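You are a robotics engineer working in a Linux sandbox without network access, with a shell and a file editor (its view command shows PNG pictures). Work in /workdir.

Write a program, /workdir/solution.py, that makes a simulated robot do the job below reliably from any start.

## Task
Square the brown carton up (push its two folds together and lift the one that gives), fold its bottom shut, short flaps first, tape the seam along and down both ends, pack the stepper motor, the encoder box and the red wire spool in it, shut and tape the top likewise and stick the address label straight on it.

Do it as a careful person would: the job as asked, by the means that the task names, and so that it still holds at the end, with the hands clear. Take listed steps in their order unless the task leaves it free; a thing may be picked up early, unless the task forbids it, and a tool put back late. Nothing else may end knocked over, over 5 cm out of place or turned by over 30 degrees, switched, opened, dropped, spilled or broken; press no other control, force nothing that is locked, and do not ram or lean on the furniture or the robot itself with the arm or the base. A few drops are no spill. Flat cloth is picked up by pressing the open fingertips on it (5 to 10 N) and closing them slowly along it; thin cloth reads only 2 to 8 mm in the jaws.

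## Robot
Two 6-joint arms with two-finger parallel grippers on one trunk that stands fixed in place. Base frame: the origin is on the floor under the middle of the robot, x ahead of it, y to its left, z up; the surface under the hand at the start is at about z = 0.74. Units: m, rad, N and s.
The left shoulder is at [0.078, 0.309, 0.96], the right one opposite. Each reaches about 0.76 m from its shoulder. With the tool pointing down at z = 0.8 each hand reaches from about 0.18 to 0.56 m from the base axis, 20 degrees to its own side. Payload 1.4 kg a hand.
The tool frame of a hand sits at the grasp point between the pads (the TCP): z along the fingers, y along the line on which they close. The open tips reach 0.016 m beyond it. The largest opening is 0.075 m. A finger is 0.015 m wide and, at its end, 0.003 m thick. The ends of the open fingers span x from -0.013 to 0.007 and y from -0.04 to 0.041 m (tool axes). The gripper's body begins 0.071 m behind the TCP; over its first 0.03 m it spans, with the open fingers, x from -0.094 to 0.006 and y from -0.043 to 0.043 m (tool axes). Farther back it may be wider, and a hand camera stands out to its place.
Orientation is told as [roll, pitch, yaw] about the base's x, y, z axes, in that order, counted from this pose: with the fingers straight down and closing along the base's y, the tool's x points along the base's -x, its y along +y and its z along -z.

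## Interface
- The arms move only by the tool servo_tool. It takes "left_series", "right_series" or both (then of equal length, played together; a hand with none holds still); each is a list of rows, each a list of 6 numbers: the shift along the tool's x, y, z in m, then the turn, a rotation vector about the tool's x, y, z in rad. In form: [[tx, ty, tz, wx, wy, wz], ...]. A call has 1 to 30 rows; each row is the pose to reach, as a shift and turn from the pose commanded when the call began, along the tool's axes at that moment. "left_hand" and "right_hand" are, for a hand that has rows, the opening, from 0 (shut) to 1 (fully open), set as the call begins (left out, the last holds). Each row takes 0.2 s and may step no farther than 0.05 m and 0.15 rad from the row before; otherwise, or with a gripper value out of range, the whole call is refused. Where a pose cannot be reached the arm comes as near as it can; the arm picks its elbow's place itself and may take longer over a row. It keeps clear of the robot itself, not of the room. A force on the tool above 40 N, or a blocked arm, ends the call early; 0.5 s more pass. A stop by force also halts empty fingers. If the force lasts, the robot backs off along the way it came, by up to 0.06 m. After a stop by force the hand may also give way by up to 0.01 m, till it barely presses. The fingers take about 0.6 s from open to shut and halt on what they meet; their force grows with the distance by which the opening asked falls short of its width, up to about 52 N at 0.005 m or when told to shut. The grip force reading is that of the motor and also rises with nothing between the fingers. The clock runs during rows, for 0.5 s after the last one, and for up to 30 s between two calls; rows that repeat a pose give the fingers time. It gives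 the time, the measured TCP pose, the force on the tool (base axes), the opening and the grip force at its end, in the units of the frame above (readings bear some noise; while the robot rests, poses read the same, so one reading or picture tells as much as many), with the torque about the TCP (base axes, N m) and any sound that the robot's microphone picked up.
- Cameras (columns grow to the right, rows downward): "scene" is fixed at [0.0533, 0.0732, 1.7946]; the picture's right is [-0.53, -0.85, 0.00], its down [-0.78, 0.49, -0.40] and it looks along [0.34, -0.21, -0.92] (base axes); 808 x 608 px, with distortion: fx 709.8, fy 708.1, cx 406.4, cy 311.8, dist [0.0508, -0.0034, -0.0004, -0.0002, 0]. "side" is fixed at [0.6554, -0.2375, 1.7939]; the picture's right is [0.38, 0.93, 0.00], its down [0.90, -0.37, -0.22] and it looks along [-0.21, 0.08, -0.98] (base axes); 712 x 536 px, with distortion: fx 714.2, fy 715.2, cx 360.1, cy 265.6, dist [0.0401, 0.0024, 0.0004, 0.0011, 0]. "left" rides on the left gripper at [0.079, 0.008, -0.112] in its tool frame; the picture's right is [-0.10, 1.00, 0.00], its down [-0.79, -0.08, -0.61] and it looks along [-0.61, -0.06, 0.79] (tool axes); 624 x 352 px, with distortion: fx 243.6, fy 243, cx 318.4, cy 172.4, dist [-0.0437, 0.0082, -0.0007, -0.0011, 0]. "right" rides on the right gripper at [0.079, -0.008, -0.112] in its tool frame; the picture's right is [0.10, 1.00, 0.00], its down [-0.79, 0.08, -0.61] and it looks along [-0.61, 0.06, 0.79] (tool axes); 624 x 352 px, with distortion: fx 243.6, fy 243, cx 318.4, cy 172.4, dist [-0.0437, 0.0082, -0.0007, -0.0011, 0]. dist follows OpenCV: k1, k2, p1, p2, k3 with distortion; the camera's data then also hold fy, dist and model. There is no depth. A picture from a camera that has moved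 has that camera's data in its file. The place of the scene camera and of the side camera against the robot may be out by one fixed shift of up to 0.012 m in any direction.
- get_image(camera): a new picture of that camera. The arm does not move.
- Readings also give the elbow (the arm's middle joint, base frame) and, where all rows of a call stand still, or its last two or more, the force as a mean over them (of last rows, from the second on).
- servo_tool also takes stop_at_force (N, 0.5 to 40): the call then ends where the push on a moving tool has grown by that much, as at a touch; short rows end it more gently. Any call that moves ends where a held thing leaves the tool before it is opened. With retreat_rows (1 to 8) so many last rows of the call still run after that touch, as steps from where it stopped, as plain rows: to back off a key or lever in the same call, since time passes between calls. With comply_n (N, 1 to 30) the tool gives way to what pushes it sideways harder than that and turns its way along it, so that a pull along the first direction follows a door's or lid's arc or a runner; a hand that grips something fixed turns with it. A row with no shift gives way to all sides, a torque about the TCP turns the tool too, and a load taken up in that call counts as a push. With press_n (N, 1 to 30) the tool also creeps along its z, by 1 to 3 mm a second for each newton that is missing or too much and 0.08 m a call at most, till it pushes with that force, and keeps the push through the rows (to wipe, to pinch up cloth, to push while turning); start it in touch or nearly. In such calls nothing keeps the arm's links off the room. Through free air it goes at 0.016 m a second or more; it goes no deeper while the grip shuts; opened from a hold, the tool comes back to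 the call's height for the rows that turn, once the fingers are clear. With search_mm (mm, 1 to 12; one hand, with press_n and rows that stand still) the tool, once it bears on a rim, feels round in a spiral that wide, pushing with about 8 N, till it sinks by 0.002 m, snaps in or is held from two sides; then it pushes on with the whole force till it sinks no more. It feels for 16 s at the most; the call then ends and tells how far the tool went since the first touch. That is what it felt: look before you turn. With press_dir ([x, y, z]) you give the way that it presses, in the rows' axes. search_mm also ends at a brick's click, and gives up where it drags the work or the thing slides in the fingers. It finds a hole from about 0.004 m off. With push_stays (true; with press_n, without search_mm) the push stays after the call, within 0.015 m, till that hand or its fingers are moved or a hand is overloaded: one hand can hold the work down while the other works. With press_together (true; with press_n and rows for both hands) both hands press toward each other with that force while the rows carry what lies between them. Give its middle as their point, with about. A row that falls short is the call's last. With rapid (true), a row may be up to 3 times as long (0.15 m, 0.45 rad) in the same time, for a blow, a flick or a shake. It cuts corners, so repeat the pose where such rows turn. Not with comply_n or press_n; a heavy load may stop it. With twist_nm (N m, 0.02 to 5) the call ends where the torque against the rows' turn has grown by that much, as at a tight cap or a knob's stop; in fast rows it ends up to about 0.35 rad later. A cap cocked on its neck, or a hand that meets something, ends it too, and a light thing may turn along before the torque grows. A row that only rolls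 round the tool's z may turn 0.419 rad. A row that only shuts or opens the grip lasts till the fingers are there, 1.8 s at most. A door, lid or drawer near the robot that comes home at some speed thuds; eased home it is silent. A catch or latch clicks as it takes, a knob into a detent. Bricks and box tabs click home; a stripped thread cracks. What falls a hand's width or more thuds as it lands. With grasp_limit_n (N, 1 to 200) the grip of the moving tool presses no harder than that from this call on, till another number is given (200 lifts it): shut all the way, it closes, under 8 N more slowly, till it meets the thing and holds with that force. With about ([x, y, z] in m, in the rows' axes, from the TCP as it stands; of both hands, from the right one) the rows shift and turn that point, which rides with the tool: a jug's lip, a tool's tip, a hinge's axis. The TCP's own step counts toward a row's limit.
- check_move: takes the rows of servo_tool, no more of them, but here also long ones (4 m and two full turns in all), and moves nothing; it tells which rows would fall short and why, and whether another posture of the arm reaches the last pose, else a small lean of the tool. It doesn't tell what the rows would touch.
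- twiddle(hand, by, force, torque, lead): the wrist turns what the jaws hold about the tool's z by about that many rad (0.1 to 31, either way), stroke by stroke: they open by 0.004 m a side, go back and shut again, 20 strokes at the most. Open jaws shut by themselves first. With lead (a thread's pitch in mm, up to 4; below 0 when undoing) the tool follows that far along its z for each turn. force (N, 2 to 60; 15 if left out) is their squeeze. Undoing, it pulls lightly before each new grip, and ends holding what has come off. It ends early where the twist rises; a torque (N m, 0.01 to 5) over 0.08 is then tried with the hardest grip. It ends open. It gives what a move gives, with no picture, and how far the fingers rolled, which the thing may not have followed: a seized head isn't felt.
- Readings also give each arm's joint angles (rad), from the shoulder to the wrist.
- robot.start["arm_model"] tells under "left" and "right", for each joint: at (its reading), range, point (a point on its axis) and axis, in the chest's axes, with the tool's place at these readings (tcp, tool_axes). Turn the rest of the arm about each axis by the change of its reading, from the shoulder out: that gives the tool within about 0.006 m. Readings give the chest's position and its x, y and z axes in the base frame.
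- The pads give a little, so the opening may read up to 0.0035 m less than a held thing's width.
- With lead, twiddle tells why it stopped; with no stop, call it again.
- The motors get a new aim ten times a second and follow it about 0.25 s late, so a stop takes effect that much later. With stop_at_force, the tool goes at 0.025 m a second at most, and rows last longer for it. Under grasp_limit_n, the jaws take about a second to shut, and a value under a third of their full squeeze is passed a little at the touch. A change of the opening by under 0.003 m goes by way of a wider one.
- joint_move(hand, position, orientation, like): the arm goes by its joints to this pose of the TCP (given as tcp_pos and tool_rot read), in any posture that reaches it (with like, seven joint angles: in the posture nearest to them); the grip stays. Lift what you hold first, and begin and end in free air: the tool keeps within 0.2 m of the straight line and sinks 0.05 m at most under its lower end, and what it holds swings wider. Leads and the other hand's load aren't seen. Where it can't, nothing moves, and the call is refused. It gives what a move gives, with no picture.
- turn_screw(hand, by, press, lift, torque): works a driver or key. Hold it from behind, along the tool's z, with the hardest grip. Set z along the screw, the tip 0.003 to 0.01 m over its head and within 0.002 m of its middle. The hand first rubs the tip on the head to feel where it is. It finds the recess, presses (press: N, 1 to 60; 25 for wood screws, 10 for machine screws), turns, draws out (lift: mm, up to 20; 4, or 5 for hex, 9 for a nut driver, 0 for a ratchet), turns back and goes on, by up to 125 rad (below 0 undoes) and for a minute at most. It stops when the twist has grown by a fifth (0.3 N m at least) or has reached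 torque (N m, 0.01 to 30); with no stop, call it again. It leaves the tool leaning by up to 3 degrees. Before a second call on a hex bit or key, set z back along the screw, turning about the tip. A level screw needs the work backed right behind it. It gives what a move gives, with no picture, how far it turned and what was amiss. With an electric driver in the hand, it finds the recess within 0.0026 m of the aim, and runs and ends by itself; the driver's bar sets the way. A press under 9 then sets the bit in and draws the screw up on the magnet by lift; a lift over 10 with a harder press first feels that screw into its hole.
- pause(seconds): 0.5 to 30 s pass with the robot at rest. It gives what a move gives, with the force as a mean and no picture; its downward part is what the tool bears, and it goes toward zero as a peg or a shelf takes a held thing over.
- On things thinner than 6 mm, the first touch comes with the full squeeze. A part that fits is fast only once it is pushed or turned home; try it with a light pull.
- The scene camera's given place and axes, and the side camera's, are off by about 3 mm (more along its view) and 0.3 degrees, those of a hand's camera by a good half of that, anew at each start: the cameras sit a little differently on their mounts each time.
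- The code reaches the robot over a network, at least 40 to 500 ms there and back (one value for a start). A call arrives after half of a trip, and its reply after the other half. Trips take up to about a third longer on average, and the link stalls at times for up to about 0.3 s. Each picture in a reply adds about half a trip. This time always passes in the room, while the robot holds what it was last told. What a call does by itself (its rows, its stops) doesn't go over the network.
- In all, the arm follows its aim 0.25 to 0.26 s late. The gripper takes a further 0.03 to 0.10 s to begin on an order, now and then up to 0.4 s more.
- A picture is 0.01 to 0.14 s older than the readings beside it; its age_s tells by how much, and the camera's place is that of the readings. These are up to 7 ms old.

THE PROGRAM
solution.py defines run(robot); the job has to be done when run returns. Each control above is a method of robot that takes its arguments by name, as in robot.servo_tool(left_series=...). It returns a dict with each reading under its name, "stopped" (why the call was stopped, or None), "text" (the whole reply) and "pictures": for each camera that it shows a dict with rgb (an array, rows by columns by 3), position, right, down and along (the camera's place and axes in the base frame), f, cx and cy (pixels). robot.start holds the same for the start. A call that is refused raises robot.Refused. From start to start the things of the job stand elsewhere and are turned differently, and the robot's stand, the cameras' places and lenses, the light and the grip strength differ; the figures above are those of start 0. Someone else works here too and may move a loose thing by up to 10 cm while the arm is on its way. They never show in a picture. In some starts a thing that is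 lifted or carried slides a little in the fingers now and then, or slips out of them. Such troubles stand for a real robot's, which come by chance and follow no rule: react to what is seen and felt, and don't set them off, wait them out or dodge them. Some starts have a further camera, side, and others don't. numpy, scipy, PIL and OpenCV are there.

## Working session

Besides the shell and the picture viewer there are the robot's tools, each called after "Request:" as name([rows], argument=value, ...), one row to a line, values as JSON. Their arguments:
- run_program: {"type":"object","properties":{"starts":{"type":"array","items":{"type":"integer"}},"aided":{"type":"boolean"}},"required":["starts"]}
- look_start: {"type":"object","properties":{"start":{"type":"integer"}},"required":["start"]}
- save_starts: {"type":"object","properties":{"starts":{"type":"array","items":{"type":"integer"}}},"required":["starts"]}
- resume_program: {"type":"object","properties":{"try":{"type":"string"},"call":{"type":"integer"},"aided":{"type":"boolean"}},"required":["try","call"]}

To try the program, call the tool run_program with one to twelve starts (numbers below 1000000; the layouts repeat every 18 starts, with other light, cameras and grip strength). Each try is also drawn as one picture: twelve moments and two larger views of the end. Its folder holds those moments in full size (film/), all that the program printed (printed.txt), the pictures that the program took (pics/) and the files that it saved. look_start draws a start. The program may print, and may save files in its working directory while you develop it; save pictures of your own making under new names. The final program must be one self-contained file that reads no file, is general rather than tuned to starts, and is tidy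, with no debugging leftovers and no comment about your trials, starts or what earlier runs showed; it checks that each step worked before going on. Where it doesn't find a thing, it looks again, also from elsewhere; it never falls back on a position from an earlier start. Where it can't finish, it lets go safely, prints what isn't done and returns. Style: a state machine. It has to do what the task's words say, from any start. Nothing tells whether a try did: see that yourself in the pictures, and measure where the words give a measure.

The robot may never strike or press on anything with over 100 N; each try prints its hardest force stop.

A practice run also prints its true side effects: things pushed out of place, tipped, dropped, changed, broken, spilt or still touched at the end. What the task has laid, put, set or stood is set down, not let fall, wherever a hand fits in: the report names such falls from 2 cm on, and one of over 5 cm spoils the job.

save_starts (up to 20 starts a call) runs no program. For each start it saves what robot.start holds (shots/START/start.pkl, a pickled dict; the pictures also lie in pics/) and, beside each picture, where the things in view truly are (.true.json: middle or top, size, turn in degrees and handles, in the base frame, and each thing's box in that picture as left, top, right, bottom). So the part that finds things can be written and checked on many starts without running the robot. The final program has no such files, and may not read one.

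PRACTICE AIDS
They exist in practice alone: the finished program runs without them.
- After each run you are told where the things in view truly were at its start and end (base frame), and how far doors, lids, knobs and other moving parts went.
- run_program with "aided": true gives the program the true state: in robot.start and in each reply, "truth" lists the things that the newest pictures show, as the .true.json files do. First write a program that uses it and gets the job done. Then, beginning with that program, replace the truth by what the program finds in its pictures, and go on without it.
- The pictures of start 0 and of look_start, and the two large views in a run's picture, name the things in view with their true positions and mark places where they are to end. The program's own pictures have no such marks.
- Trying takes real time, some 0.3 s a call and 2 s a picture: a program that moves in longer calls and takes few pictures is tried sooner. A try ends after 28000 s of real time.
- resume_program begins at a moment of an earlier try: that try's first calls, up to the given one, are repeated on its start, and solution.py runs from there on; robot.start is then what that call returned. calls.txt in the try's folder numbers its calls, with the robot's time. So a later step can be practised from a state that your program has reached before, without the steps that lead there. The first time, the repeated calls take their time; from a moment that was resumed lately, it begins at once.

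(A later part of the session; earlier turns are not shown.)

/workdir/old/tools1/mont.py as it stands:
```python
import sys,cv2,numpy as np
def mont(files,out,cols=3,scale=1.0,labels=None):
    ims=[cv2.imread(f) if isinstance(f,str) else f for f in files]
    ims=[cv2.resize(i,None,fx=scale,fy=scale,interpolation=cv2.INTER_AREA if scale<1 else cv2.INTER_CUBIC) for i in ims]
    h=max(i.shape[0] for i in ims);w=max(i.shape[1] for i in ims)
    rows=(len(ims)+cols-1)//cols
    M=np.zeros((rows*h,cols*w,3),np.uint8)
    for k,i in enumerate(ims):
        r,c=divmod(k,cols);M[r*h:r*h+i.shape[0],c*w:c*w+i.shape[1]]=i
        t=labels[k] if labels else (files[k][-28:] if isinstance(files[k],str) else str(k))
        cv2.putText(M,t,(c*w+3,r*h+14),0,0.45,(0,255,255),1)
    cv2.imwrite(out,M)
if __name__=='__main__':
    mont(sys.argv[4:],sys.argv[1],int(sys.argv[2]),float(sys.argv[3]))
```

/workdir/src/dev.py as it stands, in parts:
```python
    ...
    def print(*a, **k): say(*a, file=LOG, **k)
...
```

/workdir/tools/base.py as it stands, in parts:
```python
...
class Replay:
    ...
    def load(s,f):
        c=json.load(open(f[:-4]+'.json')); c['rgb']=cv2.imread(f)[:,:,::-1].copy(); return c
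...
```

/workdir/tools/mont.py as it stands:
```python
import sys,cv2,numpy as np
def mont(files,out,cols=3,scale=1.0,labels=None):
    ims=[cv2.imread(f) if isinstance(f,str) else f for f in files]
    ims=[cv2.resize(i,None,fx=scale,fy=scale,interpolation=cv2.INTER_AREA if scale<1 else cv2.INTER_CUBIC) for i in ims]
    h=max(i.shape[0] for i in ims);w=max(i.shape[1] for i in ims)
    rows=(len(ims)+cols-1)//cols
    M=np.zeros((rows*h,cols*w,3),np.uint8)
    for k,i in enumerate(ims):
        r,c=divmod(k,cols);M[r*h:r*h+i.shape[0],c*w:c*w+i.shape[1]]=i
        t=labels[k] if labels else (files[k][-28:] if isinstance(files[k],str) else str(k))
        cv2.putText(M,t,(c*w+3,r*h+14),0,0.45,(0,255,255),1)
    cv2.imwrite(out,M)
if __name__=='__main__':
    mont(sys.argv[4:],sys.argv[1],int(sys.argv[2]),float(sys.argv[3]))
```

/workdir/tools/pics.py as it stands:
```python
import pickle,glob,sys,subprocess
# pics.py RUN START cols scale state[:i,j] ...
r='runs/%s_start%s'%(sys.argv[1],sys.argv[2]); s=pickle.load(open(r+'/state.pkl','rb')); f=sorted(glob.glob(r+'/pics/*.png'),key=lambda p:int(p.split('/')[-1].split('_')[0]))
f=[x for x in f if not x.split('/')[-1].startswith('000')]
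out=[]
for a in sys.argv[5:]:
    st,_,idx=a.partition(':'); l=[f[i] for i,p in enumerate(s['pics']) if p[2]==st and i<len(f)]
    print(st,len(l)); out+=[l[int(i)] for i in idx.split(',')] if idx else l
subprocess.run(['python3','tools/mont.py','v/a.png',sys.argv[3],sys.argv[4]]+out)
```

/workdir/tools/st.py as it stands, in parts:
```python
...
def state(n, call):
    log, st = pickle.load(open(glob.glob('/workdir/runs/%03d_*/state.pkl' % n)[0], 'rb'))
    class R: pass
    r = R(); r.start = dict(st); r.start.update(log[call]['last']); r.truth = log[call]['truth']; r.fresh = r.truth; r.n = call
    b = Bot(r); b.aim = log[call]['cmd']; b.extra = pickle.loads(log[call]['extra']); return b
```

```bash
cd /workdir; n=$(grep -n "== #.*pack" runs/051_start110/log.txt | sed -n 3p | cut -d: -f1); sed -n "$n,+42p" runs/051_start110/log.txt | cut -c1-230; cat src/bot.py
```

```text
== #328 t=666 pack
#332 items {'red': np.float64(0.72)} |l 246,108,876 lag 1,0,0 F -2,3,-1 |C514,-156,787 y-89 t90 bb:90 fb:90 lb:89 lt:-39 
#332 fit red wire spool share 0.72 err 1,3,0 
#335 fit red wire spool share 0.62 err -1,4,0 
#335 take right red wire spool (80 15 0) (71 15 0) 0.591 |r 283,146,839 lag -3,1,-5 F 4,8,2 |=
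#341 gripped 0.051 -1,2,1 |r 278,146,754 lag -1,-1,-3 F 0,-1,0 |=
#346 put 0.051 10,7,36 |r 446,-133,797 lag -14,-9,-51 F -2,-1,24 |=
pack: the red wire spool could not be set down
#347 RECOVER |r 439,-145,956 lag 2,1,4 F 0,2,-3 |=
#352 NOTE right hand out of reach, approached as far as the arm can: row 2 (row 2: the arm would meet the robot's body; short by 0.005 m and 0.0 rad)
drawing back: a move ended early: out of reach
#358 NOTE right hand out of reach, approached as far as the arm can: row 2 (row 2: the arm would meet the robot's body; short by 0.005 m and 0.0 rad)
drawing back: a move ended early: out of reach
#364 NOTE right hand out of reach, approached as far as the arm can: row 2 (row 2: the arm would meet the robot's body; short by 0.005 m and 0.0 rad)
drawing back: a move ended early: out of reach
== #364 t=725 pack
#369 fit carton share 0.87 err 1,-2,0 [  0 -43   2 -43   1]C514,-156,787 y-89 t90 bb:90 lb:89 lt:-39 rb:89 rt:-41 rw:89 
#373 items {} |l 247,123,877 lag 0,0,1 F 4,-2,1 |r 340,-249,954 lag 2,0,1 F -1,0,-1 |C514,-156,787 y-89 t90 bb:90 fb:90 lt:-39 rb:89 rt:-41 rw:89 
#375 items {} |l 203,193,947 lag -2,1,1 F -2,-1,-1 |r 340,-249,954 lag 2,0,1 F -1,0,-1 |=
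#377 items {} |l 276,95,935 lag 0,-1,-1 F -4,2,-1 |r 340,-249,954 lag 2,0,1 F -2,1,-2 |=
#379 items {} |l 332,194,924 lag 1,-1,-1 F 0,0,0 |r 340,-249,954 lag 2,0,1 F -1,0,0 |=
#383 inside 0.112 30,7,-7 |l 344,-145,956 lag 1,1,4 F -7,8,-4 |r 340,-249,954 lag 2,0,1 F -2,0,-1 |C514,-156,787 y-89 t90 bb:90 lb:89 lt:-39 rb:89 rt:-41 rw:89 
pack: the red wire spool is not to be seen
#383 RECOVER |l 344,-145,956 lag 1,1,4 F -7,8,-4 |r 340,-249,954 lag 2,0,1 F -2,0,-1 |=
drawing back: no free way for the arm
drawing back: no free way for the arm
drawing back: no free way for the arm
== #386 t=763 pack
#390 fit carton share 0.81 err 1,-2,0 [  0 -43   1 -43   1]C514,-156,787 y-89 t90 bb:90 fb:90 lb:89 lt:-39 rt:-41 rw:89 
#394 items {} |l 243,125,876 lag 0,-1,1 F 4,-3,-1 |r 327,-291,970 lag 1,-1,2 F 2,0,1 |C514,-156,787 y-89 t90 bb:90 lb:89 lt:-39 rb:89 rt:-41 rw:89 
#396 items {} |l 204,193,948 lag -3,1,-1 F 1,-3,1 |r 327,-291,970 lag 1,-1,2 F 2,0,-1 |C514,-156,787 y-89 t90 bb:90 fb:90 lt:-39 rb:89 rt:-41 rw:89 
#398 items {} |l 276,95,935 lag 0,-1,-1 F -2,0,-2 |r 327,-291,970 lag 1,-1,2 F 1,0,1 |C514,-156,787 y-89 t90 bb:90 lb:89 lt:-39 rb:89 rt:-41 rw:89 
#400 items {} |l 332,193,924 lag 0,1,0 F 0,0,1 |r 327,-291,970 lag 1,-1,2 F 2,0,0 |C514,-156,787 y-89 t90 bb:90 fb:90 lt:-39 rb:89 rt:-41 rw:89 
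#404 inside 0.131 30,7,-7 |l 344,-146,957 lag 1,1,3 F 8,-7,1 |r 327,-291,970 lag 1,-1,2 F 1,0,0 |C514,-156,787 y-89 t90 bb:90 lb:89 lt:-39 rb:89 rt:-41 rw:89 
pack: the red wire spool is not to be seen
#404 RECOVER |l 344,-146,957 lag 1,1,3 F 8,-7,1 |r 327,-291,970 lag 1,-1,2 F 1,0,0 |=
drawing back: no free way for the arm
drawing back: no free way for the arm
drawing back: no free way for the arm
== #407 t=796 pack
#411 fit carton share 0.73 err 0,-2,0 [  0 -43   2 -43   1]=
#415 items {} |l 242,124,876 lag 0,0,1 F 3,-2,0 |r 355,-312,969 lag 1,0,1 F 2,-1,0 |C514,-156,787 y-89 t90 bb:90 fb:90 lt:-39 rb:89 rt:-41 rw:89 
#417 items {} |l 203,192,948 lag -2,2,0 F 3,-3,1 |r 355,-312,969 lag 1,0,1 F 2,0,1 |C514,-156,787 y-89 t90 bb:90 fb:90 lb:89 lt:-39 rb:89 rt:-41 rw:89 


FLAWS = 13


class Trouble(Exception):
    """A step did not come off."""


class Bot:
    """Absolute, true poses on top of the relative servo_tool rows: readings and aims are corrected for the arms' flaws."""

    def __init__(self, robot):
        self.robot, self.now = robot, robot.start
        self.arm = {s: Arm(robot.start, s) for s in SIDES}
        self.flaws = {s: np.zeros(FLAWS) for s in SIDES}
        self.sent = {s: self.reading(s) for s in SIDES}
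        self.heard, self.holding, self.adrift = '', {}, set()

    def reading(self, side):
        R = Rotation.from_euler('xyz', self.now[side + '_tool_rot']).as_matrix() @ R_DOWN
        return frame(self.now[side + '_tcp_pos'], R)

    def read_angles(self, side):
        return self.arm[side].angles(self.now[side + '_joint angles'])

    def offset(self, side, q):
        return self.arm[side].slips(q) @ self.flaws[side]

    def angles(self, side):
        q = self.read_angles(side)
        return q + self.offset(side, q)

    def pose(self, side):
        return self.arm[side].pose(self.angles(side))

    def aim(self, side):
        q = self.arm[side].solve(self.sent[side])[0]
        return self.arm[side].pose(q + self.offset(side, q))

    def lag(self, side):
        return self.aim(side)[:3, 3] - self.pose(side)[:3, 3]

    def opening(self, side):
        return self.now[side + '_finger_gap']

    @staticmethod
    def fill(rows, legs, step, turn):
        """Adds to each hand's rows as many as the longest leg needs."""
        count = max(1, math.ceil(max(max(d / step, a / turn) for d, a in (gap(*leg) for leg in legs.values())) - 1e-6))
        for side, (A, B) in legs.items():
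            rows[side] += [between(A, B, (i + 1) / count) for i in range(count)]

    def play(self, paths, jolts, grips=None, rest=0, **options):
        """Runs through the joint angles, one set a row; a hand whose path is shorter waits at its end.

        A touch on something hard can jolt a hand enough to stop it; so many times the move then goes gently on."""
        count, goals = max(map(len, paths.values())) + rest, {}
        for side, path in paths.items():
            q = true = np.array(path)[np.minimum(np.arange(count), len(path) - 1)]
            for _ in range(3):
                q = true - self.offset(side, q)
            goals[side] = self.arm[side].pose(self.arm[side].within(q))
        done, before, stopped = 0, dict(self.sent), None
        while done < count:
            # A stop drops the aims of both hands, so a hand that was only holding still gets its aim back.
            goals.update({s: [before[s]] * count for s in SIDES if s not in goals and self.sent[s] is not before[s]})
            rows, passed = {s: [self.sent[s]] for s in goals}, []
            while len(passed) < 30 and done < count:
                self.fill(rows, {s: (rows[s][-1], goals[s][done]) for s in goals}, 0.008 if stopped and not passed else 0.048, 0.145)
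                passed += [done] * (len(rows[side]) - len(passed) - 2) + [done + 1]
                done += 1
            stopped = self.send({s: poses[1:31] for s, poses in rows.items()}, grips or {}, options)
            if not stopped:
                done = passed[:30][-1]
                continue
            where = re.search(r'row (\d+) \((\w+) hand\): (the held thing left|the force on the tool)', stopped)
            jolts -= 1
            if not where or (jolts < 0 if 'force' in where[3] else where[2] in self.holding or jolts < -4):
                raise Trouble('a move ended early: %s' % stopped)
            done = ([0, 0] + passed)[int(where[1])]

    def send(self, rows, grips, options):
        """One call with these poses; tells why it ended early, if it did."""
        args = dict(options)
        for side, poses in rows.items():
            steps = [inv(self.sent[side]) @ T for T in poses]
            args[side + '_series'] = [[float(x) for x in (*D[:3, 3], *rotvec(D[:3, :3]))] for D in steps]
            if side in grips:
                args[side + '_hand'] = float(np.clip(grips[side] / OPEN, 0, 1))
        try:
            self.now = self.robot.servo_tool(**args)
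        except self.robot.Refused as why:
            raise Trouble('a move was refused: %s' % why)
        self.heard += ''.join(line for line in self.now['text'].split('\n') if line.startswith('heard'))
        stopped, short = self.now['stopped'], re.search(r'out of reach\D*(\d+)', self.now['text'])
        if stopped:
            self.sent, self.adrift = {s: self.reading(s) for s in SIDES}, set(SIDES)
        else:
            self.sent.update({s: poses[int(short[1]) - 1 if short else -1] for s, poses in rows.items()})
            self.adrift |= set(rows if short else ())
        return stopped or short and 'out of reach'

    def listen(self):
        """What was heard since this was last asked."""
        heard, self.heard = self.heard, ''
        return heard

    def retune(self, side):
        """After a stop the aim is only roughly known; a move by the joints, in free air, sets it anew."""
        for T in (self.sent[side], self.reading(side)):
            if side in self.adrift:
                turn = Rotation.from_matrix(T[:3, :3] @ R_DOWN).as_euler('xyz')
                with suppress(self.robot.Refused):
                    self.now = self.robot.joint_move(hand=side, position=T[:3, 3].tolist(), orientation=turn.tolist(), like=self.now[side + '_joint angles'])
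                    self.sent[side] = T
                    self.adrift.remove(side)

    def move(self, ways, speed=0.15, **options):
        """Straight lines through the way points; two hands pass theirs at the same time."""
        ways = {s: [w] if np.ndim(w) == 2 else list(w) for s, w in ways.items()}
        rows = {s: [self.aim(s)] for s in ways}
        for k in range(max(len(w) for w in ways.values())):
            self.fill(rows, {s: (rows[s][-1], w[min(k, len(w) - 1)]) for s, w in ways.items()}, 0.2 * speed, min(0.13, 0.9 * speed))
        self.play({s: self.arm[s].solve(np.array(r[1:]))[0] for s, r in rows.items()}, 2, **options)

    def swing(self, ways, speed=0.22, **options):
        """Evenly in the joints through the given sets of angles."""
        paths = {}
        for side, stops in ways.items():
            arm = self.arm[side]
            stops = [arm.solve(self.aim(side))[0]] + list(stops)
            fine = np.concatenate([np.linspace(a, b, 2 + int(80 * np.abs(b - a).max()))[1:] for a, b in zip(stops, stops[1:])])
            last, paths[side] = self.aim(side), []
            for q, following in zip(fine, arm.pose(fine[1:])):
                d, a = gap(last, following)
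                if d > 0.2 * speed or a > 0.135:
                    last = arm.pose(q)
                    paths[side].append(q)
            paths[side].append(fine[-1])
        self.play(paths, 0, **options)

    def grip(self, grips, rows=4, **options):
        self.move({s: self.aim(s) for s in grips}, grips=grips, rest=rows - 1, **options)

    def settle(self, goals, speed=0.1):
        """Takes up what the soft arms lack of these poses."""
        self.move({s: shifted(self.aim(s), T[:3, 3] - self.pose(s)[:3, 3]) for s, T in goals.items()}, speed)
```

```bash
cd /workdir; cat src/plan.py; sed -n 1,108p src/dev.py
```

```text
# The hand as balls in the tool frame: x, y, z, radius, and the share of the opening by which the ball moves along y.
FINGER = [(-.004, .013, .003), (.004, .013, .003), (.003, -.002, .004), (-.016, -.002, .004), (0, -.022, .007),
          (-.03, -.02, .006), (-.004, -.045, .011), (-.03, -.045, .011), (-.06, -.045, .008), (-.085, -.052, .008)]
HAND = np.array([(x, s * r, z, r, s / 2) for x, z, r in FINGER for s in (-1, 1)]
                + [(x, y, -.071, .014, 0) for x in (-.083, -.045, -.005) for y in (-.032, 0, .032)]
                + [(-.044, 0, z, .032, 0) for z in (-.1, -.135, -.166)]
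                + [(x, 0, -.071 - .55 * x, .008, 0) for x in (.013, .027, .041, .055)] + [(.085, 0, -.117, .022, 0)])
LINK_RADII = V(.036, .036, .04, .035, .035, .035, .04)
NO_LOAD = np.zeros((0, 4))


def box(T, *half):
    return inv(T), V(*half)


# The trunk and its mast, with the room that the robot keeps round them by itself.
TRUNK = [box(frame([0, 0, .8]), .157, .44, .092), box(frame([-.02, 0, 1.3]), .07, .07, .6)]
TABLE_TOP = box(frame([.6, -.2, TABLE - .05]), .5, 1, .05)


def distances(points, boxes):
    """From each point to the nearest obstacle: a box, or a set of balls."""
    least = np.full(points.shape[:-1], 1.0)
    for where, size in boxes:
        if len(size) == 3:
            d = np.abs(apply(where, points)) - size
            least = np.minimum(least, np.linalg.norm(np.maximum(d, 0), axis=-1) + np.minimum(d.max(-1), 0))
        else:
            least = np.minimum(least, (cdist(points.reshape(-1, 3), where) - size).min(1).reshape(least.shape))
    return least


def orientations(yaws, tilts, rolls):
    return np.array([tilted(rad(y), rad(t), rad(r)) for y in yaws for t in tilts for r in rolls])


ANY_WAY = orientations(range(-180, 180, 15), range(10, 81, 10), range(-180, 180, 20))


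class Limb:
    """An arm with its hand at some opening and what that carries, as balls."""

    def __init__(self, arm, opening=0.0, load=NO_LOAD):
        self.arm = arm
        self.local = np.r_[HAND[:, :3] + np.outer(HAND[:, 4] * opening, EY), load[:, :3]]
        self.radii = np.r_[HAND[:, 3], load[:, 3], LINK_RADII]
        # The farther a ball lies from the fingertips, the more room it should keep.
        self.room = np.full(len(self.radii), 0.02)
        self.room[:len(HAND)] = np.clip(0.25 * np.hypot(HAND[:, 0], HAND[:, 2] - .016) - 0.002, 0.003, 0.02)
        self.tips = np.r_[HAND[:, 2] > -.01, np.ones(len(load)), 0 * LINK_RADII] > 0

    def balls(self, q):
        poses, (_, _, hinge, wrist) = self.arm.pose(q), self.arm.joints(q)
        hand = np.einsum('nij,mj->nmi', poses[:, :3, :3], self.local) + poses[:, None, :3, 3]
        out = np.stack([np.cos(q[:, 0]), np.sin(q[:, 0]), 0 * q[:, 0]], -1)
        motor, fore = (out * np.sin(a)[:, None] + EZ * np.cos(a)[:, None] for a in (q[:, 1:4].sum(1) - math.pi / 2, q[:, 1] + q[:, 2]))
        links = [wrist + .03 * motor, wrist + .06 * motor] + [hinge - d * fore for d in (0, .06, .12, .18, .24)]
        return np.concatenate([hand, np.stack(links, 1)], 1)

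    def body(self, q):
        """The arm in this posture as an obstacle."""
        return self.balls(q[None])[0], self.radii

    def clearance(self, q, boxes):
        return distances(self.balls(q), boxes) - self.radii

    def rate(self, poses, boxes, touching=True):
        """Joint angles and a mark for each pose: 1 is ample room in the joints and round the hand, 0 is none."""
        q, room = self.arm.solve(np.reshape(poses, (-1, 4, 4)))
        mark = np.minimum(room / 0.3, 1)
        ok = mark > -0.5
        if ok.any() and boxes:
            free = self.clearance(q[ok], boxes) / self.room
            mark[ok] = np.minimum(mark[ok], free[:, ~self.tips if touching else slice(None)].min(1))
        return q, mark

    def chain(self, stations, keep=250):
        """One pose from each station (poses, boxes), so that all are well marked and the joints move little."""
        cost, chains, before = V(0), [[]], None
        for poses, boxes in stations:
            q, mark = self.rate(poses, boxes)
            own = 3 * (1 - mark) ** 2
            top = np.argsort(own, kind='stable')[:max(keep, np.sum(mark > 0.6))]
            total = cost[:, None] + (np.zeros(len(top)) if before is None else ((before[:, None] - q[top]) ** 2).sum(-1))
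            chains = [chains[j] + [poses[i]] for i, j in zip(top, total.argmin(0))]
            cost, before = total.min(0) + own[top], q[top]
        return chains[int(cost.argmin())]

    def route(self, start, goal, boxes):
        """Sets of joint angles that lead from start to goal well clear of the obstacles."""
        ends = np.minimum(self.clearance(np.array([start, goal]), boxes), 0.03)

        def cost(a, b):
            a, b = np.broadcast_arrays(a, b)
            q = a[..., None, :] + np.linspace(0, 1, 12)[:, None] * (b - a)[..., None, :]
            q = q.reshape(-1, 6)
            away = [np.linalg.norm((q - end) * [.5, .5, .4, .2, .2, .1], axis=1)[:, None] for end in (start, goal)]
            need = np.minimum(np.minimum(ends[0] + 0.15 * away[0], ends[1] + 0.15 * away[1]), 0.03)
            lack = np.maximum(need - self.clearance(q, boxes), 0).max(1).reshape(a.shape[:-1] + (-1,)).max(-1)
            return np.linalg.norm((b - a) * [2, 2, 1.5, 1, 1, 1], axis=-1) + 1e4 * lack ** 2, lack

        def near(q):
            T = self.arm.pose(q)
            steps = [h * EZ - b * T[:3, 2] - r * level(q[0]) for h, b, r in (
                (.06, 0, 0), (.13, 0, 0), (.2, 0, .04), (0, .06, 0), (.06, .08, 0), (.06, 0, .08), (.13, 0, .1), (.25, .05, .1))]
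            steps += [V(0, y, h) for y in (-.1, .1) for h in (.03, .14)]
            return np.r_[[q], self.arm.within(self.arm.solve(np.array([shifted(T, d) for d in steps]))[0])]
        if cost(start, goal)[1] < 0.004:
            return [goal]
        first, last = near(start), near(goal)
        for attempt in range(3):
            legs = cost(start, first[:, None]), cost(first[:, None], last), cost(last[None], goal)
            total, lack = sum(c for c, _ in legs), np.maximum(np.maximum(legs[0][1], legs[1][1]), legs[2][1])
            i, j = np.unravel_index(total.argmin(), total.shape)
            if lack[i, j] < 0.012 + 0.006 * attempt:
                return [first[i], last[j], goal]
            shake = np.random.default_rng(attempt).normal(0, 0.35, (2, 16, 6))
            first, last = (np.r_[[q], self.arm.within(q + d)] for q, d in zip((first[i], last[j]), shake))
        raise Trouble('no free way for the arm')


import os, sys, time, pickle, glob, traceback
np.set_printoptions(precision=3, suppress=True, linewidth=220)
FROM = None
try: START = int(os.getcwd().split('start')[-1])
except ValueError: START = -1
say = print
if START >= 0:
    LOG = open('log.txt', 'w', buffering=1)
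    def print(*a, **k): say(*a, file=LOG, **k)
class Rec:
    def __init__(self, robot):
        self.r = robot; self.start = robot.start; self.Refused = robot.Refused; self.n = 0; self.truth = {}; self.pics = []; self.saves = []; self.log = {}; self.bot = None
        self.take(robot.start)
    def take(self, r):
        self.fresh = {x['name'].replace('brown carton ', ''): x for x in r.get('truth') or []}
        self.truth.update(self.fresh)
    def __getattr__(self, k):
        f = getattr(self.r, k)
        def g(**kw):
            r = f(**kw); self.n += 1; self.take(r)
            self.log[self.n] = dict(now={a: v for a, v in (self.bot.now if k == 'get_image' else r).items() if a not in ('pictures', 'truth')}, truth=dict(self.truth), fresh=list(self.fresh), flaws={s: o.copy() for s, o in self.bot.flaws.items()})
            if k == 'get_image': self.pics.append((self.n, kw['camera'], getattr(self.bot, 'tag', '')))
            if r.get('stopped'): print('#%d STOPPED %s' % (self.n, r['stopped'][8:62]))
            for line in r.get('text', '').split('\n'):
                if 'out of reach' in line or 'would meet' in line or ('heard' in line and 'rip' not in line): print('#%d NOTE %s' % (self.n, line[:160]))
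            return r
        return g
    def save(self):
        pickle.dump(dict(log=self.log, start=self.start0, pictures=self.pictures, pics=self.pics, saves=self.saves), open('state.pkl', 'wb'))
LAST = ['']
def cs(b):
    s = cs0(b); same = s == LAST[0]; LAST[0] = s
    return '=' if same else s
def cs0(b):
    T = b.robot.fresh; s = ''
    c = T.get('brown carton')
    if c: s += 'C%s y%d t%d ' % (ints(1e3 * V(*c['centre'])), c['yaw'], c['tilt'])
    for n in sorted(T):
        if 'now' in T[n] and (n == 'right wall' or 'wall' not in n) and (abs(T[n]['now']) > 2 or 'wall' in n): s += ''.join(w[0] for w in n.split())[:2] + ':%d ' % T[n]['now']
    return s
def ints(v): return ','.join('%d' % round(x) for x in v)
def show(b, tag='', sides=SIDES, truth=True):
    s = '#%d %s' % (b.robot.n, tag)
    for side in sides:
        if abs(b.pose(side)[1, 3]) < .48 or b.pose(side)[2, 3] < .96: s += ' |%s %s lag %s F %s' % (side[0], ints(1e3 * tip_of(b.pose(side))), ints(b.lag(side) * 1e3), ints(b.now[side + '_force']))
    print(s + (' |' + cs(b) if truth else ''))
def describe(T):
    z = T[:3, 2]; y = heading(z); t = math.acos(-z[2]); r = rotvec(tilted(y, t).T @ T[:3, :3])[2]
    return '(%d %d %d)' % (deg(y), deg(t), deg(r))
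def true_flat(T):
    bw, lw = T['back wall'], T['left wall']; u = unit((np.array(bw['pivot']) - lw['pivot']) * [1, 1, 0]); C = np.array(bw['pivot']) - .19 * u
    return V(C[0], C[1], heading(-u))
def true_box(T):
    """carton frame: x right wall -> left wall, y front -> back, z bottom -> top"""
    f = np.array(T['brown carton']['centre']); B = np.array(T['right wall']['pivot']); z = -unit(T['right wall']['axis'])
    k = np.array(T['back wall']['centre'])
    x = unit(np.array(T['left wall']['pivot']) - T['back wall']['pivot']); x = unit(x - z * (z @ x))
    return frame((f + k) / 2, np.column_stack([x, np.cross(z, x), z]))
def layout(n):
    import json
    T = {}
    for f in glob.glob('/workdir/shots/*/pics/*.true.json'):
        if int(f.split('/')[3]) % 18 == n % 18: T.update({t['name']: t for t in json.load(open(f))['things']})
    return T
X0 = [.22, .17, .22, .22, .32, .32, .27, .27, .37, .22, .27, .17, .27, .32, .22, .32, .27, .22]
GY = [-.561, -.511, -.561, -.511, -.511, -.561, -.561, -.611, -.511, -.511, -.511, -.561, -.661, -.611, -.611, -.611, -.561, -.661]
def true_pose(t): return on_table(*t['centre'][:2], rad(t['yaw']))
def plain(v): return ('NT', type(v).__name__, *v) if hasattr(v, '_fields') else [plain(x) for x in v] if isinstance(v, list) else v
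def unplain(v): return globals()[v[1]](*v[2:]) if isinstance(v, tuple) and v[:1] == ('NT',) else [unplain(x) for x in v] if isinstance(v, list) else v
def harness(robot, cls, main):
    rec = Rec(robot); t0 = time.time(); now = robot.start
    if FROM:
        old = pickle.load(open(glob.glob('/workdir/runs/%03d_start%d/state.pkl' % (FROM[0], START))[0], 'rb'))
        rec.start = dict(old['start'], pictures=old['pictures']); rec.n = FROM[1]; rec.saves = [s for s in old['saves'] if s[0] <= FROM[1]]
        rec.truth = dict(old['log'][FROM[1]]['truth']); rec.take(now)
    rec.start0 = {k: v for k, v in rec.start.items() if k != 'pictures'}; rec.pictures = rec.start['pictures']
    job = cls(rec); rec.bot = b = job.bot
    def mark(tag):
        rec.saves.append((rec.n, tag, pickle.dumps(({k: plain(v) for k, v in job.__dict__.items() if k not in ('bot', 'eyes', 'mark', 'views')}, (b.flaws, {k: tuple(v) for k, v in b.holding.items()}), b.sent, b.now if 'pictures' not in b.now else {k: v for k, v in b.now.items() if k != 'pictures'}, job.eyes.errors, job.eyes.doubt, job.eyes.cast))))
        print('== #%d t=%.0f %s' % (rec.n, b.now['t'], tag)); rec.save()
    job.mark = mark
    if FROM:
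        s = [s for s in rec.saves if s[0] == FROM[1]][0]; d, (b.flaws, b.holding), b.sent, b.now, job.eyes.errors, job.eyes.doubt, job.eyes.cast = pickle.loads(s[2]); job.__dict__.update({k: unplain(v) for k, v in d.items()}); rec.saves = [x for x in rec.saves if x[0] < FROM[1]]; b.holding = {k: Held(*v) for k, v in b.holding.items()}
    try: main(job)
    except Exception: print(''.join(l for l in traceback.format_exc().splitlines(True)[-9:] if '^^' not in l and '~~' not in l)); say('FAILED')
    finally: mark('end'); print('real %.0f s, sim %.0f' % (time.time() - t0, b.now['t']))
def true_places(b):
    T = dict(layout(START)); T.update(b.robot.truth); x0, gy = X0[START % 18], GY[START % 18]; pl = lambda n, d=0: V(*T[n]['centre'][:2], rad(T[n]['yaw'] + d))
    o = {GUN: pl('red tape gun') if 'red tape gun' in T else V(x0 + .224, gy, rad(10)), LABEL: pl('address label', -90), **{n: pl(n) for n in ITEMS}}
    try:
        o[FLAT] = true_flat(T); B = true_box(T); x = B[:3, 0] * np.sign(B[1, 0]); o[CARTON] = V(B[0, 3], B[1, 3], heading(x))
    except Exception: pass
    return o
PER = {FLAT: 180, ENCODER: 180, MOTOR: 90, SPOOL: 1, CARTON: 180}
def perr(n, p, t): return '%d,%d,%d' % (*((p[:2] - t[:2]) * 1e3).round(), round(deg(wrap(p[2] - t[2], rad(PER.get(n, 360))))))
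class Dev(Job):
    P = {}; TROUBLES = 7; troubles = 0
    def recover(self): self.troubles += 1; self.note('RECOVER'); Job.recover(self)
    def note(self, *a): show(self.bot, ' '.join('%.3f' % x if isinstance(x, float) else ints(1e3 * x) if isinstance(x, np.ndarray) else str(x) for x in a))
    def trace(self, name, fit):
        t = true_places(self.bot).get(name)
        print('#%d fit %s share %.2f err %s %s%s' % (self.bot.robot.n, name, fit.share, perr(name, fit.numbers, t) if t is not None else '-', np.degrees(fit.numbers[3:]).round().astype(int) if len(fit.numbers) > 3 else '', cs(self.bot) if name == CARTON else ''))
    def roller_note(self, S, place, point):
        b = self.bot; g = b.robot.fresh.get('red tape gun'); G = b.pose('right') @ inv(b.holding['right'].grasp)
        print('#%d roll aim %s lean %d at %s F %s%s %s|%s' % (b.robot.n, ints(1e3 * V(*point[:2])), point[2], ints(1e3 * place), ints(S[:3, :3].T @ b.now['right_force']),
              ' err %s' % ints(1e3 * S[:3, :3].T @ (g['centre'] - apply(G, [0, 0, .029]))) if g else '', ' '.join(w for w in ('rip', 'snap') if any(w in l for l in b.now['text'].split('\n') if l.startswith('heard'))), cs(b)))
```

```bash
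cd /workdir; n=$(grep -n "== #.*pack" runs/051_start110/log.txt | sed -n 1p | cut -d: -f1); sed -n "$((n-6)),+26p" runs/051_start110/log.txt | cut -c1-200; cat > /tmp/t.py <<'E'
import pickle,sys,numpy as np
st=pickle.load(open('/workdir/runs/%s_start%s/state.pkl'%(sys.argv[1],sys.argv[2]),'rb'))
last={}
for n in range(int(sys.argv[3]),int(sys.argv[4])+1):
    L=st['log'].get(n)
    if not L: continue
    out=[]
    for k in L['fresh']:
        if any(w in k for w in sys.argv[5:]):
            t=L['truth'][k]; s='%s %s y%d t%d'%(k[:7],','.join('%d'%round(1e3*x) for x in t['centre']),t['yaw'],t['tilt'])
            if last.get(k)!=s: out.append(s); last[k]=s
    if out: print(n,' | '.join(out))
E
cp /tmp/t.py tools/tr.py; python3 tools/tr.py 051 110 285 365 stepper encoder spool "back wall"
```

```text
== #275 t=562 flare
#279 fit carton share 0.80 err 1,-5,0 [1 9 2 3 1]=
#279 left (-72 32 0) 0.700 |l 359,-31,941 lag 2,-1,-2 F -2,1,0 |r 349,-289,930 lag 1,0,1 F 1,2,-1 |=
#279 right (77 32 0) 0.700 |l 359,-31,941 lag 2,-1,-2 F -2,1,0 |r 349,-289,930 lag 1,0,1 F 1,2,-1 |=
#282 flared |l 430,-1,844 lag -12,22,-21 F -1,-1,3 |r 437,-323,840 lag -5,-8,-11 F 0,0,4 |C514,-155,787 y-88 t90 lb:89 lt:-80 rb:89 rt:-82 rw:89 
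#287 fit carton share 0.87 err 1,-3,0 [  0 -43   2 -42   1]C514,-155,787 y-88 t90 bb:90 lb:89 lt:-39 rb:89 rt:-41 rw:89 
== #287 t=587 pack
#291 items {'enc': np.float64(0.96), 'red': np.float64(0.72), 'ste': np.float64(0.67)} |l 449,130,877 lag -1,-1,-1 F -3,0,0 |r 356,-310,969 lag 0,-1,2 F 0,0,1 |C514,-155,787 y-88 t90 lb:89 lt:-39 rb:8
#291 fit stepper motor share 0.67 err 4,1,6 
#294 fit stepper motor share 0.80 err 8,7,1 
#294 take right stepper motor (52 48 0) (81 48 0) 0.678 |r 467,140,826 lag -1,0,3 F 4,4,-1 |C514,-155,787 y-88 t90 bb:90 fb:90 lb:89 lt:-39 
#300 gripped 0.042 1,1,2 |r 498,174,762 lag -2,-1,-5 F -2,-2,1 |=
#306 put 0.042 3,1,0 |r 437,-68,768 lag 5,6,5 F 0,-1,0 |=
== #308 t=628 pack
#312 items {'enc': np.float64(0.9), 'red': np.float64(0.74)} |l 315,87,856 lag -1,1,-3 F 1,-1,1 |r 442,-95,970 lag 0,-1,2 F 2,1,-1 |C514,-155,787 y-88 t90 bb:90 fb:90 lb:89 lt:-39 rb:89 
#312 fit encoder box share 0.90 err -1,1,0 
#315 fit encoder box share 0.95 err 2,1,1 
#315 take left encoder box (-59 40 0) (-78 40 0) 0.420 |l 365,148,838 lag 1,0,2 F 4,-3,-1 |C514,-155,787 y-88 t90 bb:90 fb:90 lb:89 lt:-39 
#321 gripped 0.048 2,-2,1 |l 388,123,764 lag 0,0,-1 F 0,2,1 |=
#326 put 0.048 -4,5,10 |l 422,-230,781 lag 2,-4,0 F -4,5,-1 |=
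== #328 t=666 pack
#332 items {'red': np.float64(0.72)} |l 246,108,876 lag 1,0,0 F -2,3,-1 |C514,-156,787 y-89 t90 bb:90 fb:90 lb:89 lt:-39 
#332 fit red wire spool share 0.72 err 1,3,0 
#335 fit red wire spool share 0.62 err -1,4,0 
#335 take right red wire spool (80 15 0) (71 15 0) 0.591 |r 283,146,839 lag -3,1,-5 F 4,8,2 |=
#341 gripped 0.051 -1,2,1 |r 278,146,754 lag -1,-1,-3 F 0,-1,0 |=
#346 put 0.051 10,7,36 |r 446,-133,797 lag -14,-9,-51 F -2,-1,24 |=Traceback (most recent call last):
  File "/workdir/tools/tr.py", line 10, in <module>
    t=L['truth'][k]; s='%s %s y%d t%d'%(k[:7],','.join('%d'%round(1e3*x) for x in t['centre']),t['yaw'],t['tilt'])
                                                                                               ~^^^^^^^
KeyError: 'yaw'
```

```bash
cd /workdir; sed -i "s/t\['yaw'\],t\['tilt'\]/t.get('yaw',0),t.get('tilt',0)/" tools/tr.py; python3 tools/tr.py 051 110 285 365 stepper encoder spool; grep -n "KINDS = " -A22 src/find.py | cut -c1-220; python3 tools/pics.py 051 110 3 0.8 pack:8,9,10,11,16,17
```

```text
285 stepper 481,156,770 y-58 t0 | encoder 378,133,762 y-60 t0 | red wir 279,136,759 y-89 t0
300 stepper 478,153,770 y-43 t1
301 stepper 468,141,806 y-43 t2
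302 stepper 425,-122,954 y-17 t20
303 stepper 421,-128,952 y-17 t20
304 stepper 426,-104,812 y-14 t3
305 stepper 427,-100,805 y-14 t3
306 stepper 431,-95,778 y-14 t2
307 stepper 430,-95,777 y-14 t0
321 encoder 379,134,763 y-59 t0
322 encoder 376,135,824 y-59 t5
323 encoder 428,-197,948 y-79 t22
324 encoder 428,-224,807 y-78 t0
325 encoder 424,-220,799 y-78 t1
326 encoder 420,-216,771 y-78 t1
327 encoder 420,-216,770 y-78 t0
328 stepper 430,-95,777 y-15 t0 | encoder 419,-216,770 y-79 t0
341 red wir 278,135,759 y-89 t0
342 red wir 275,132,819 y-89 t5
343 red wir 431,-154,957 y-96 t23
344 encoder 414,-207,773 y-90 t9 | red wir 438,-145,809 y-98 t1
345 encoder 415,-204,776 y-93 t15 | red wir 441,-141,807 y-98 t2
346 stepper 430,-95,777 y-14 t0 | encoder 414,-203,776 y-94 t16 | red wir 441,-140,806 y-98 t2
347 encoder 412,-210,770 y-95 t0 | red wir 432,-154,958 y-97 t22
348 red wir 421,-162,1017 y-97 t24
349 red wir 273,139,819 y-169 t5
350 red wir 272,141,785 y-169 t4
352 red wir 272,141,772 y-169 t4
353 red wir 268,139,837 y-169 t3
354 red wir 267,138,833 y-169 t3
355 red wir 269,140,814 y-168 t4
356 red wir 272,141,788 y-169 t3
357 red wir 272,141,786 y-169 t3
358 red wir 272,141,771 y-169 t3
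359 red wir 269,137,837 y-169 t3
361 red wir 270,139,816 y-169 t4
362 red wir 271,143,789 y-169 t3
363 red wir 271,142,785 y-169 t3
364 red wir 271,142,772 y-169 t3
112:KINDS = {
113-    FLAT: Kind([part(-.08, 0, .0107, .11, TUBE, .0018), part(.08, 0, .0018, .11, TUBE, .0018),
114-                part(.11, 0, .008, .08, TUBE, .0018, lean=.035), part(-.11, 0, .0045, .08, TUBE, .0018, lean=.035)],
115-               [(like_brown, .008, 0, 0, .19, TUBE, .03)], range(0, 180, 3), .35),
116-    GUN: Kind([part(.036, .009, .029, .05, .05, .029), part(-.088, -.017, .029, .066, .011, .016), part(.115, -.035, .029, .04, .028, .029)],
117-              [(like_red, .055, .036, .009, .03, .03, .02), (like_red, .04, -.088, -.017, .066, .011, .015)], range(-180, 180, 4), .3),
118-    LABEL: Kind([part(-.037, 0, .037, .06, .059, .037), part(0, 0, .075, .0475, .031, .001)],
119-                [(like_paper, .075, 0, 0, .0475, .031, .02), (like_dark, .075, -.073, 0, .022, .058, 0), (like_dark, .04, -.037, 0, .058, .058, .04)],
120-                range(90, 271, 5), .25),
121-    LEAFLET: Kind([part(.135, 0, .11, .04, .21, .163, lean=.63)],
122-                  [(like_print, 0, .03, 0, .03, .21, .025), (like_brown, .05, .04, 0, .03, .19, .02)], range(-30, 31, 3), .08),
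123-    ENCODER: Kind([part(0, 0, .0225, .0375, .024, .0225)],
124-                  [(like_blue, .035, 0, 0, .0375, .024, .02)] * 2 + [(like_thing, .045, 0, 0, .0375, .024, .015)], range(0, 180, 10), .12),
125-    SPOOL: Kind([part(0, 0, .019, .024, .024, .019)],
126-                [(like_red, .018, 0, 0, .03, .03, 0)] * 3 + [(like_thing, .035, 0, 0, .022, .022, .02)], [0, 45], .07),
127-    MOTOR: Kind([part(0, 0, .02, .021, .021, .02), part(0, 0, .05, .003, .003, .01)],
128-                [(like_thing, .038, 0, 0, .021, .021, .02), (like_thing, .008, 0, 0, .021, .021, .02)], range(0, 90, 15), .15),
129-}
130-
131-
132-def boxes_of(name, place):
133-    return [box(on_table(*place) @ T, *half) for T, half in KINDS[name].parts]
134-
pack 63
```

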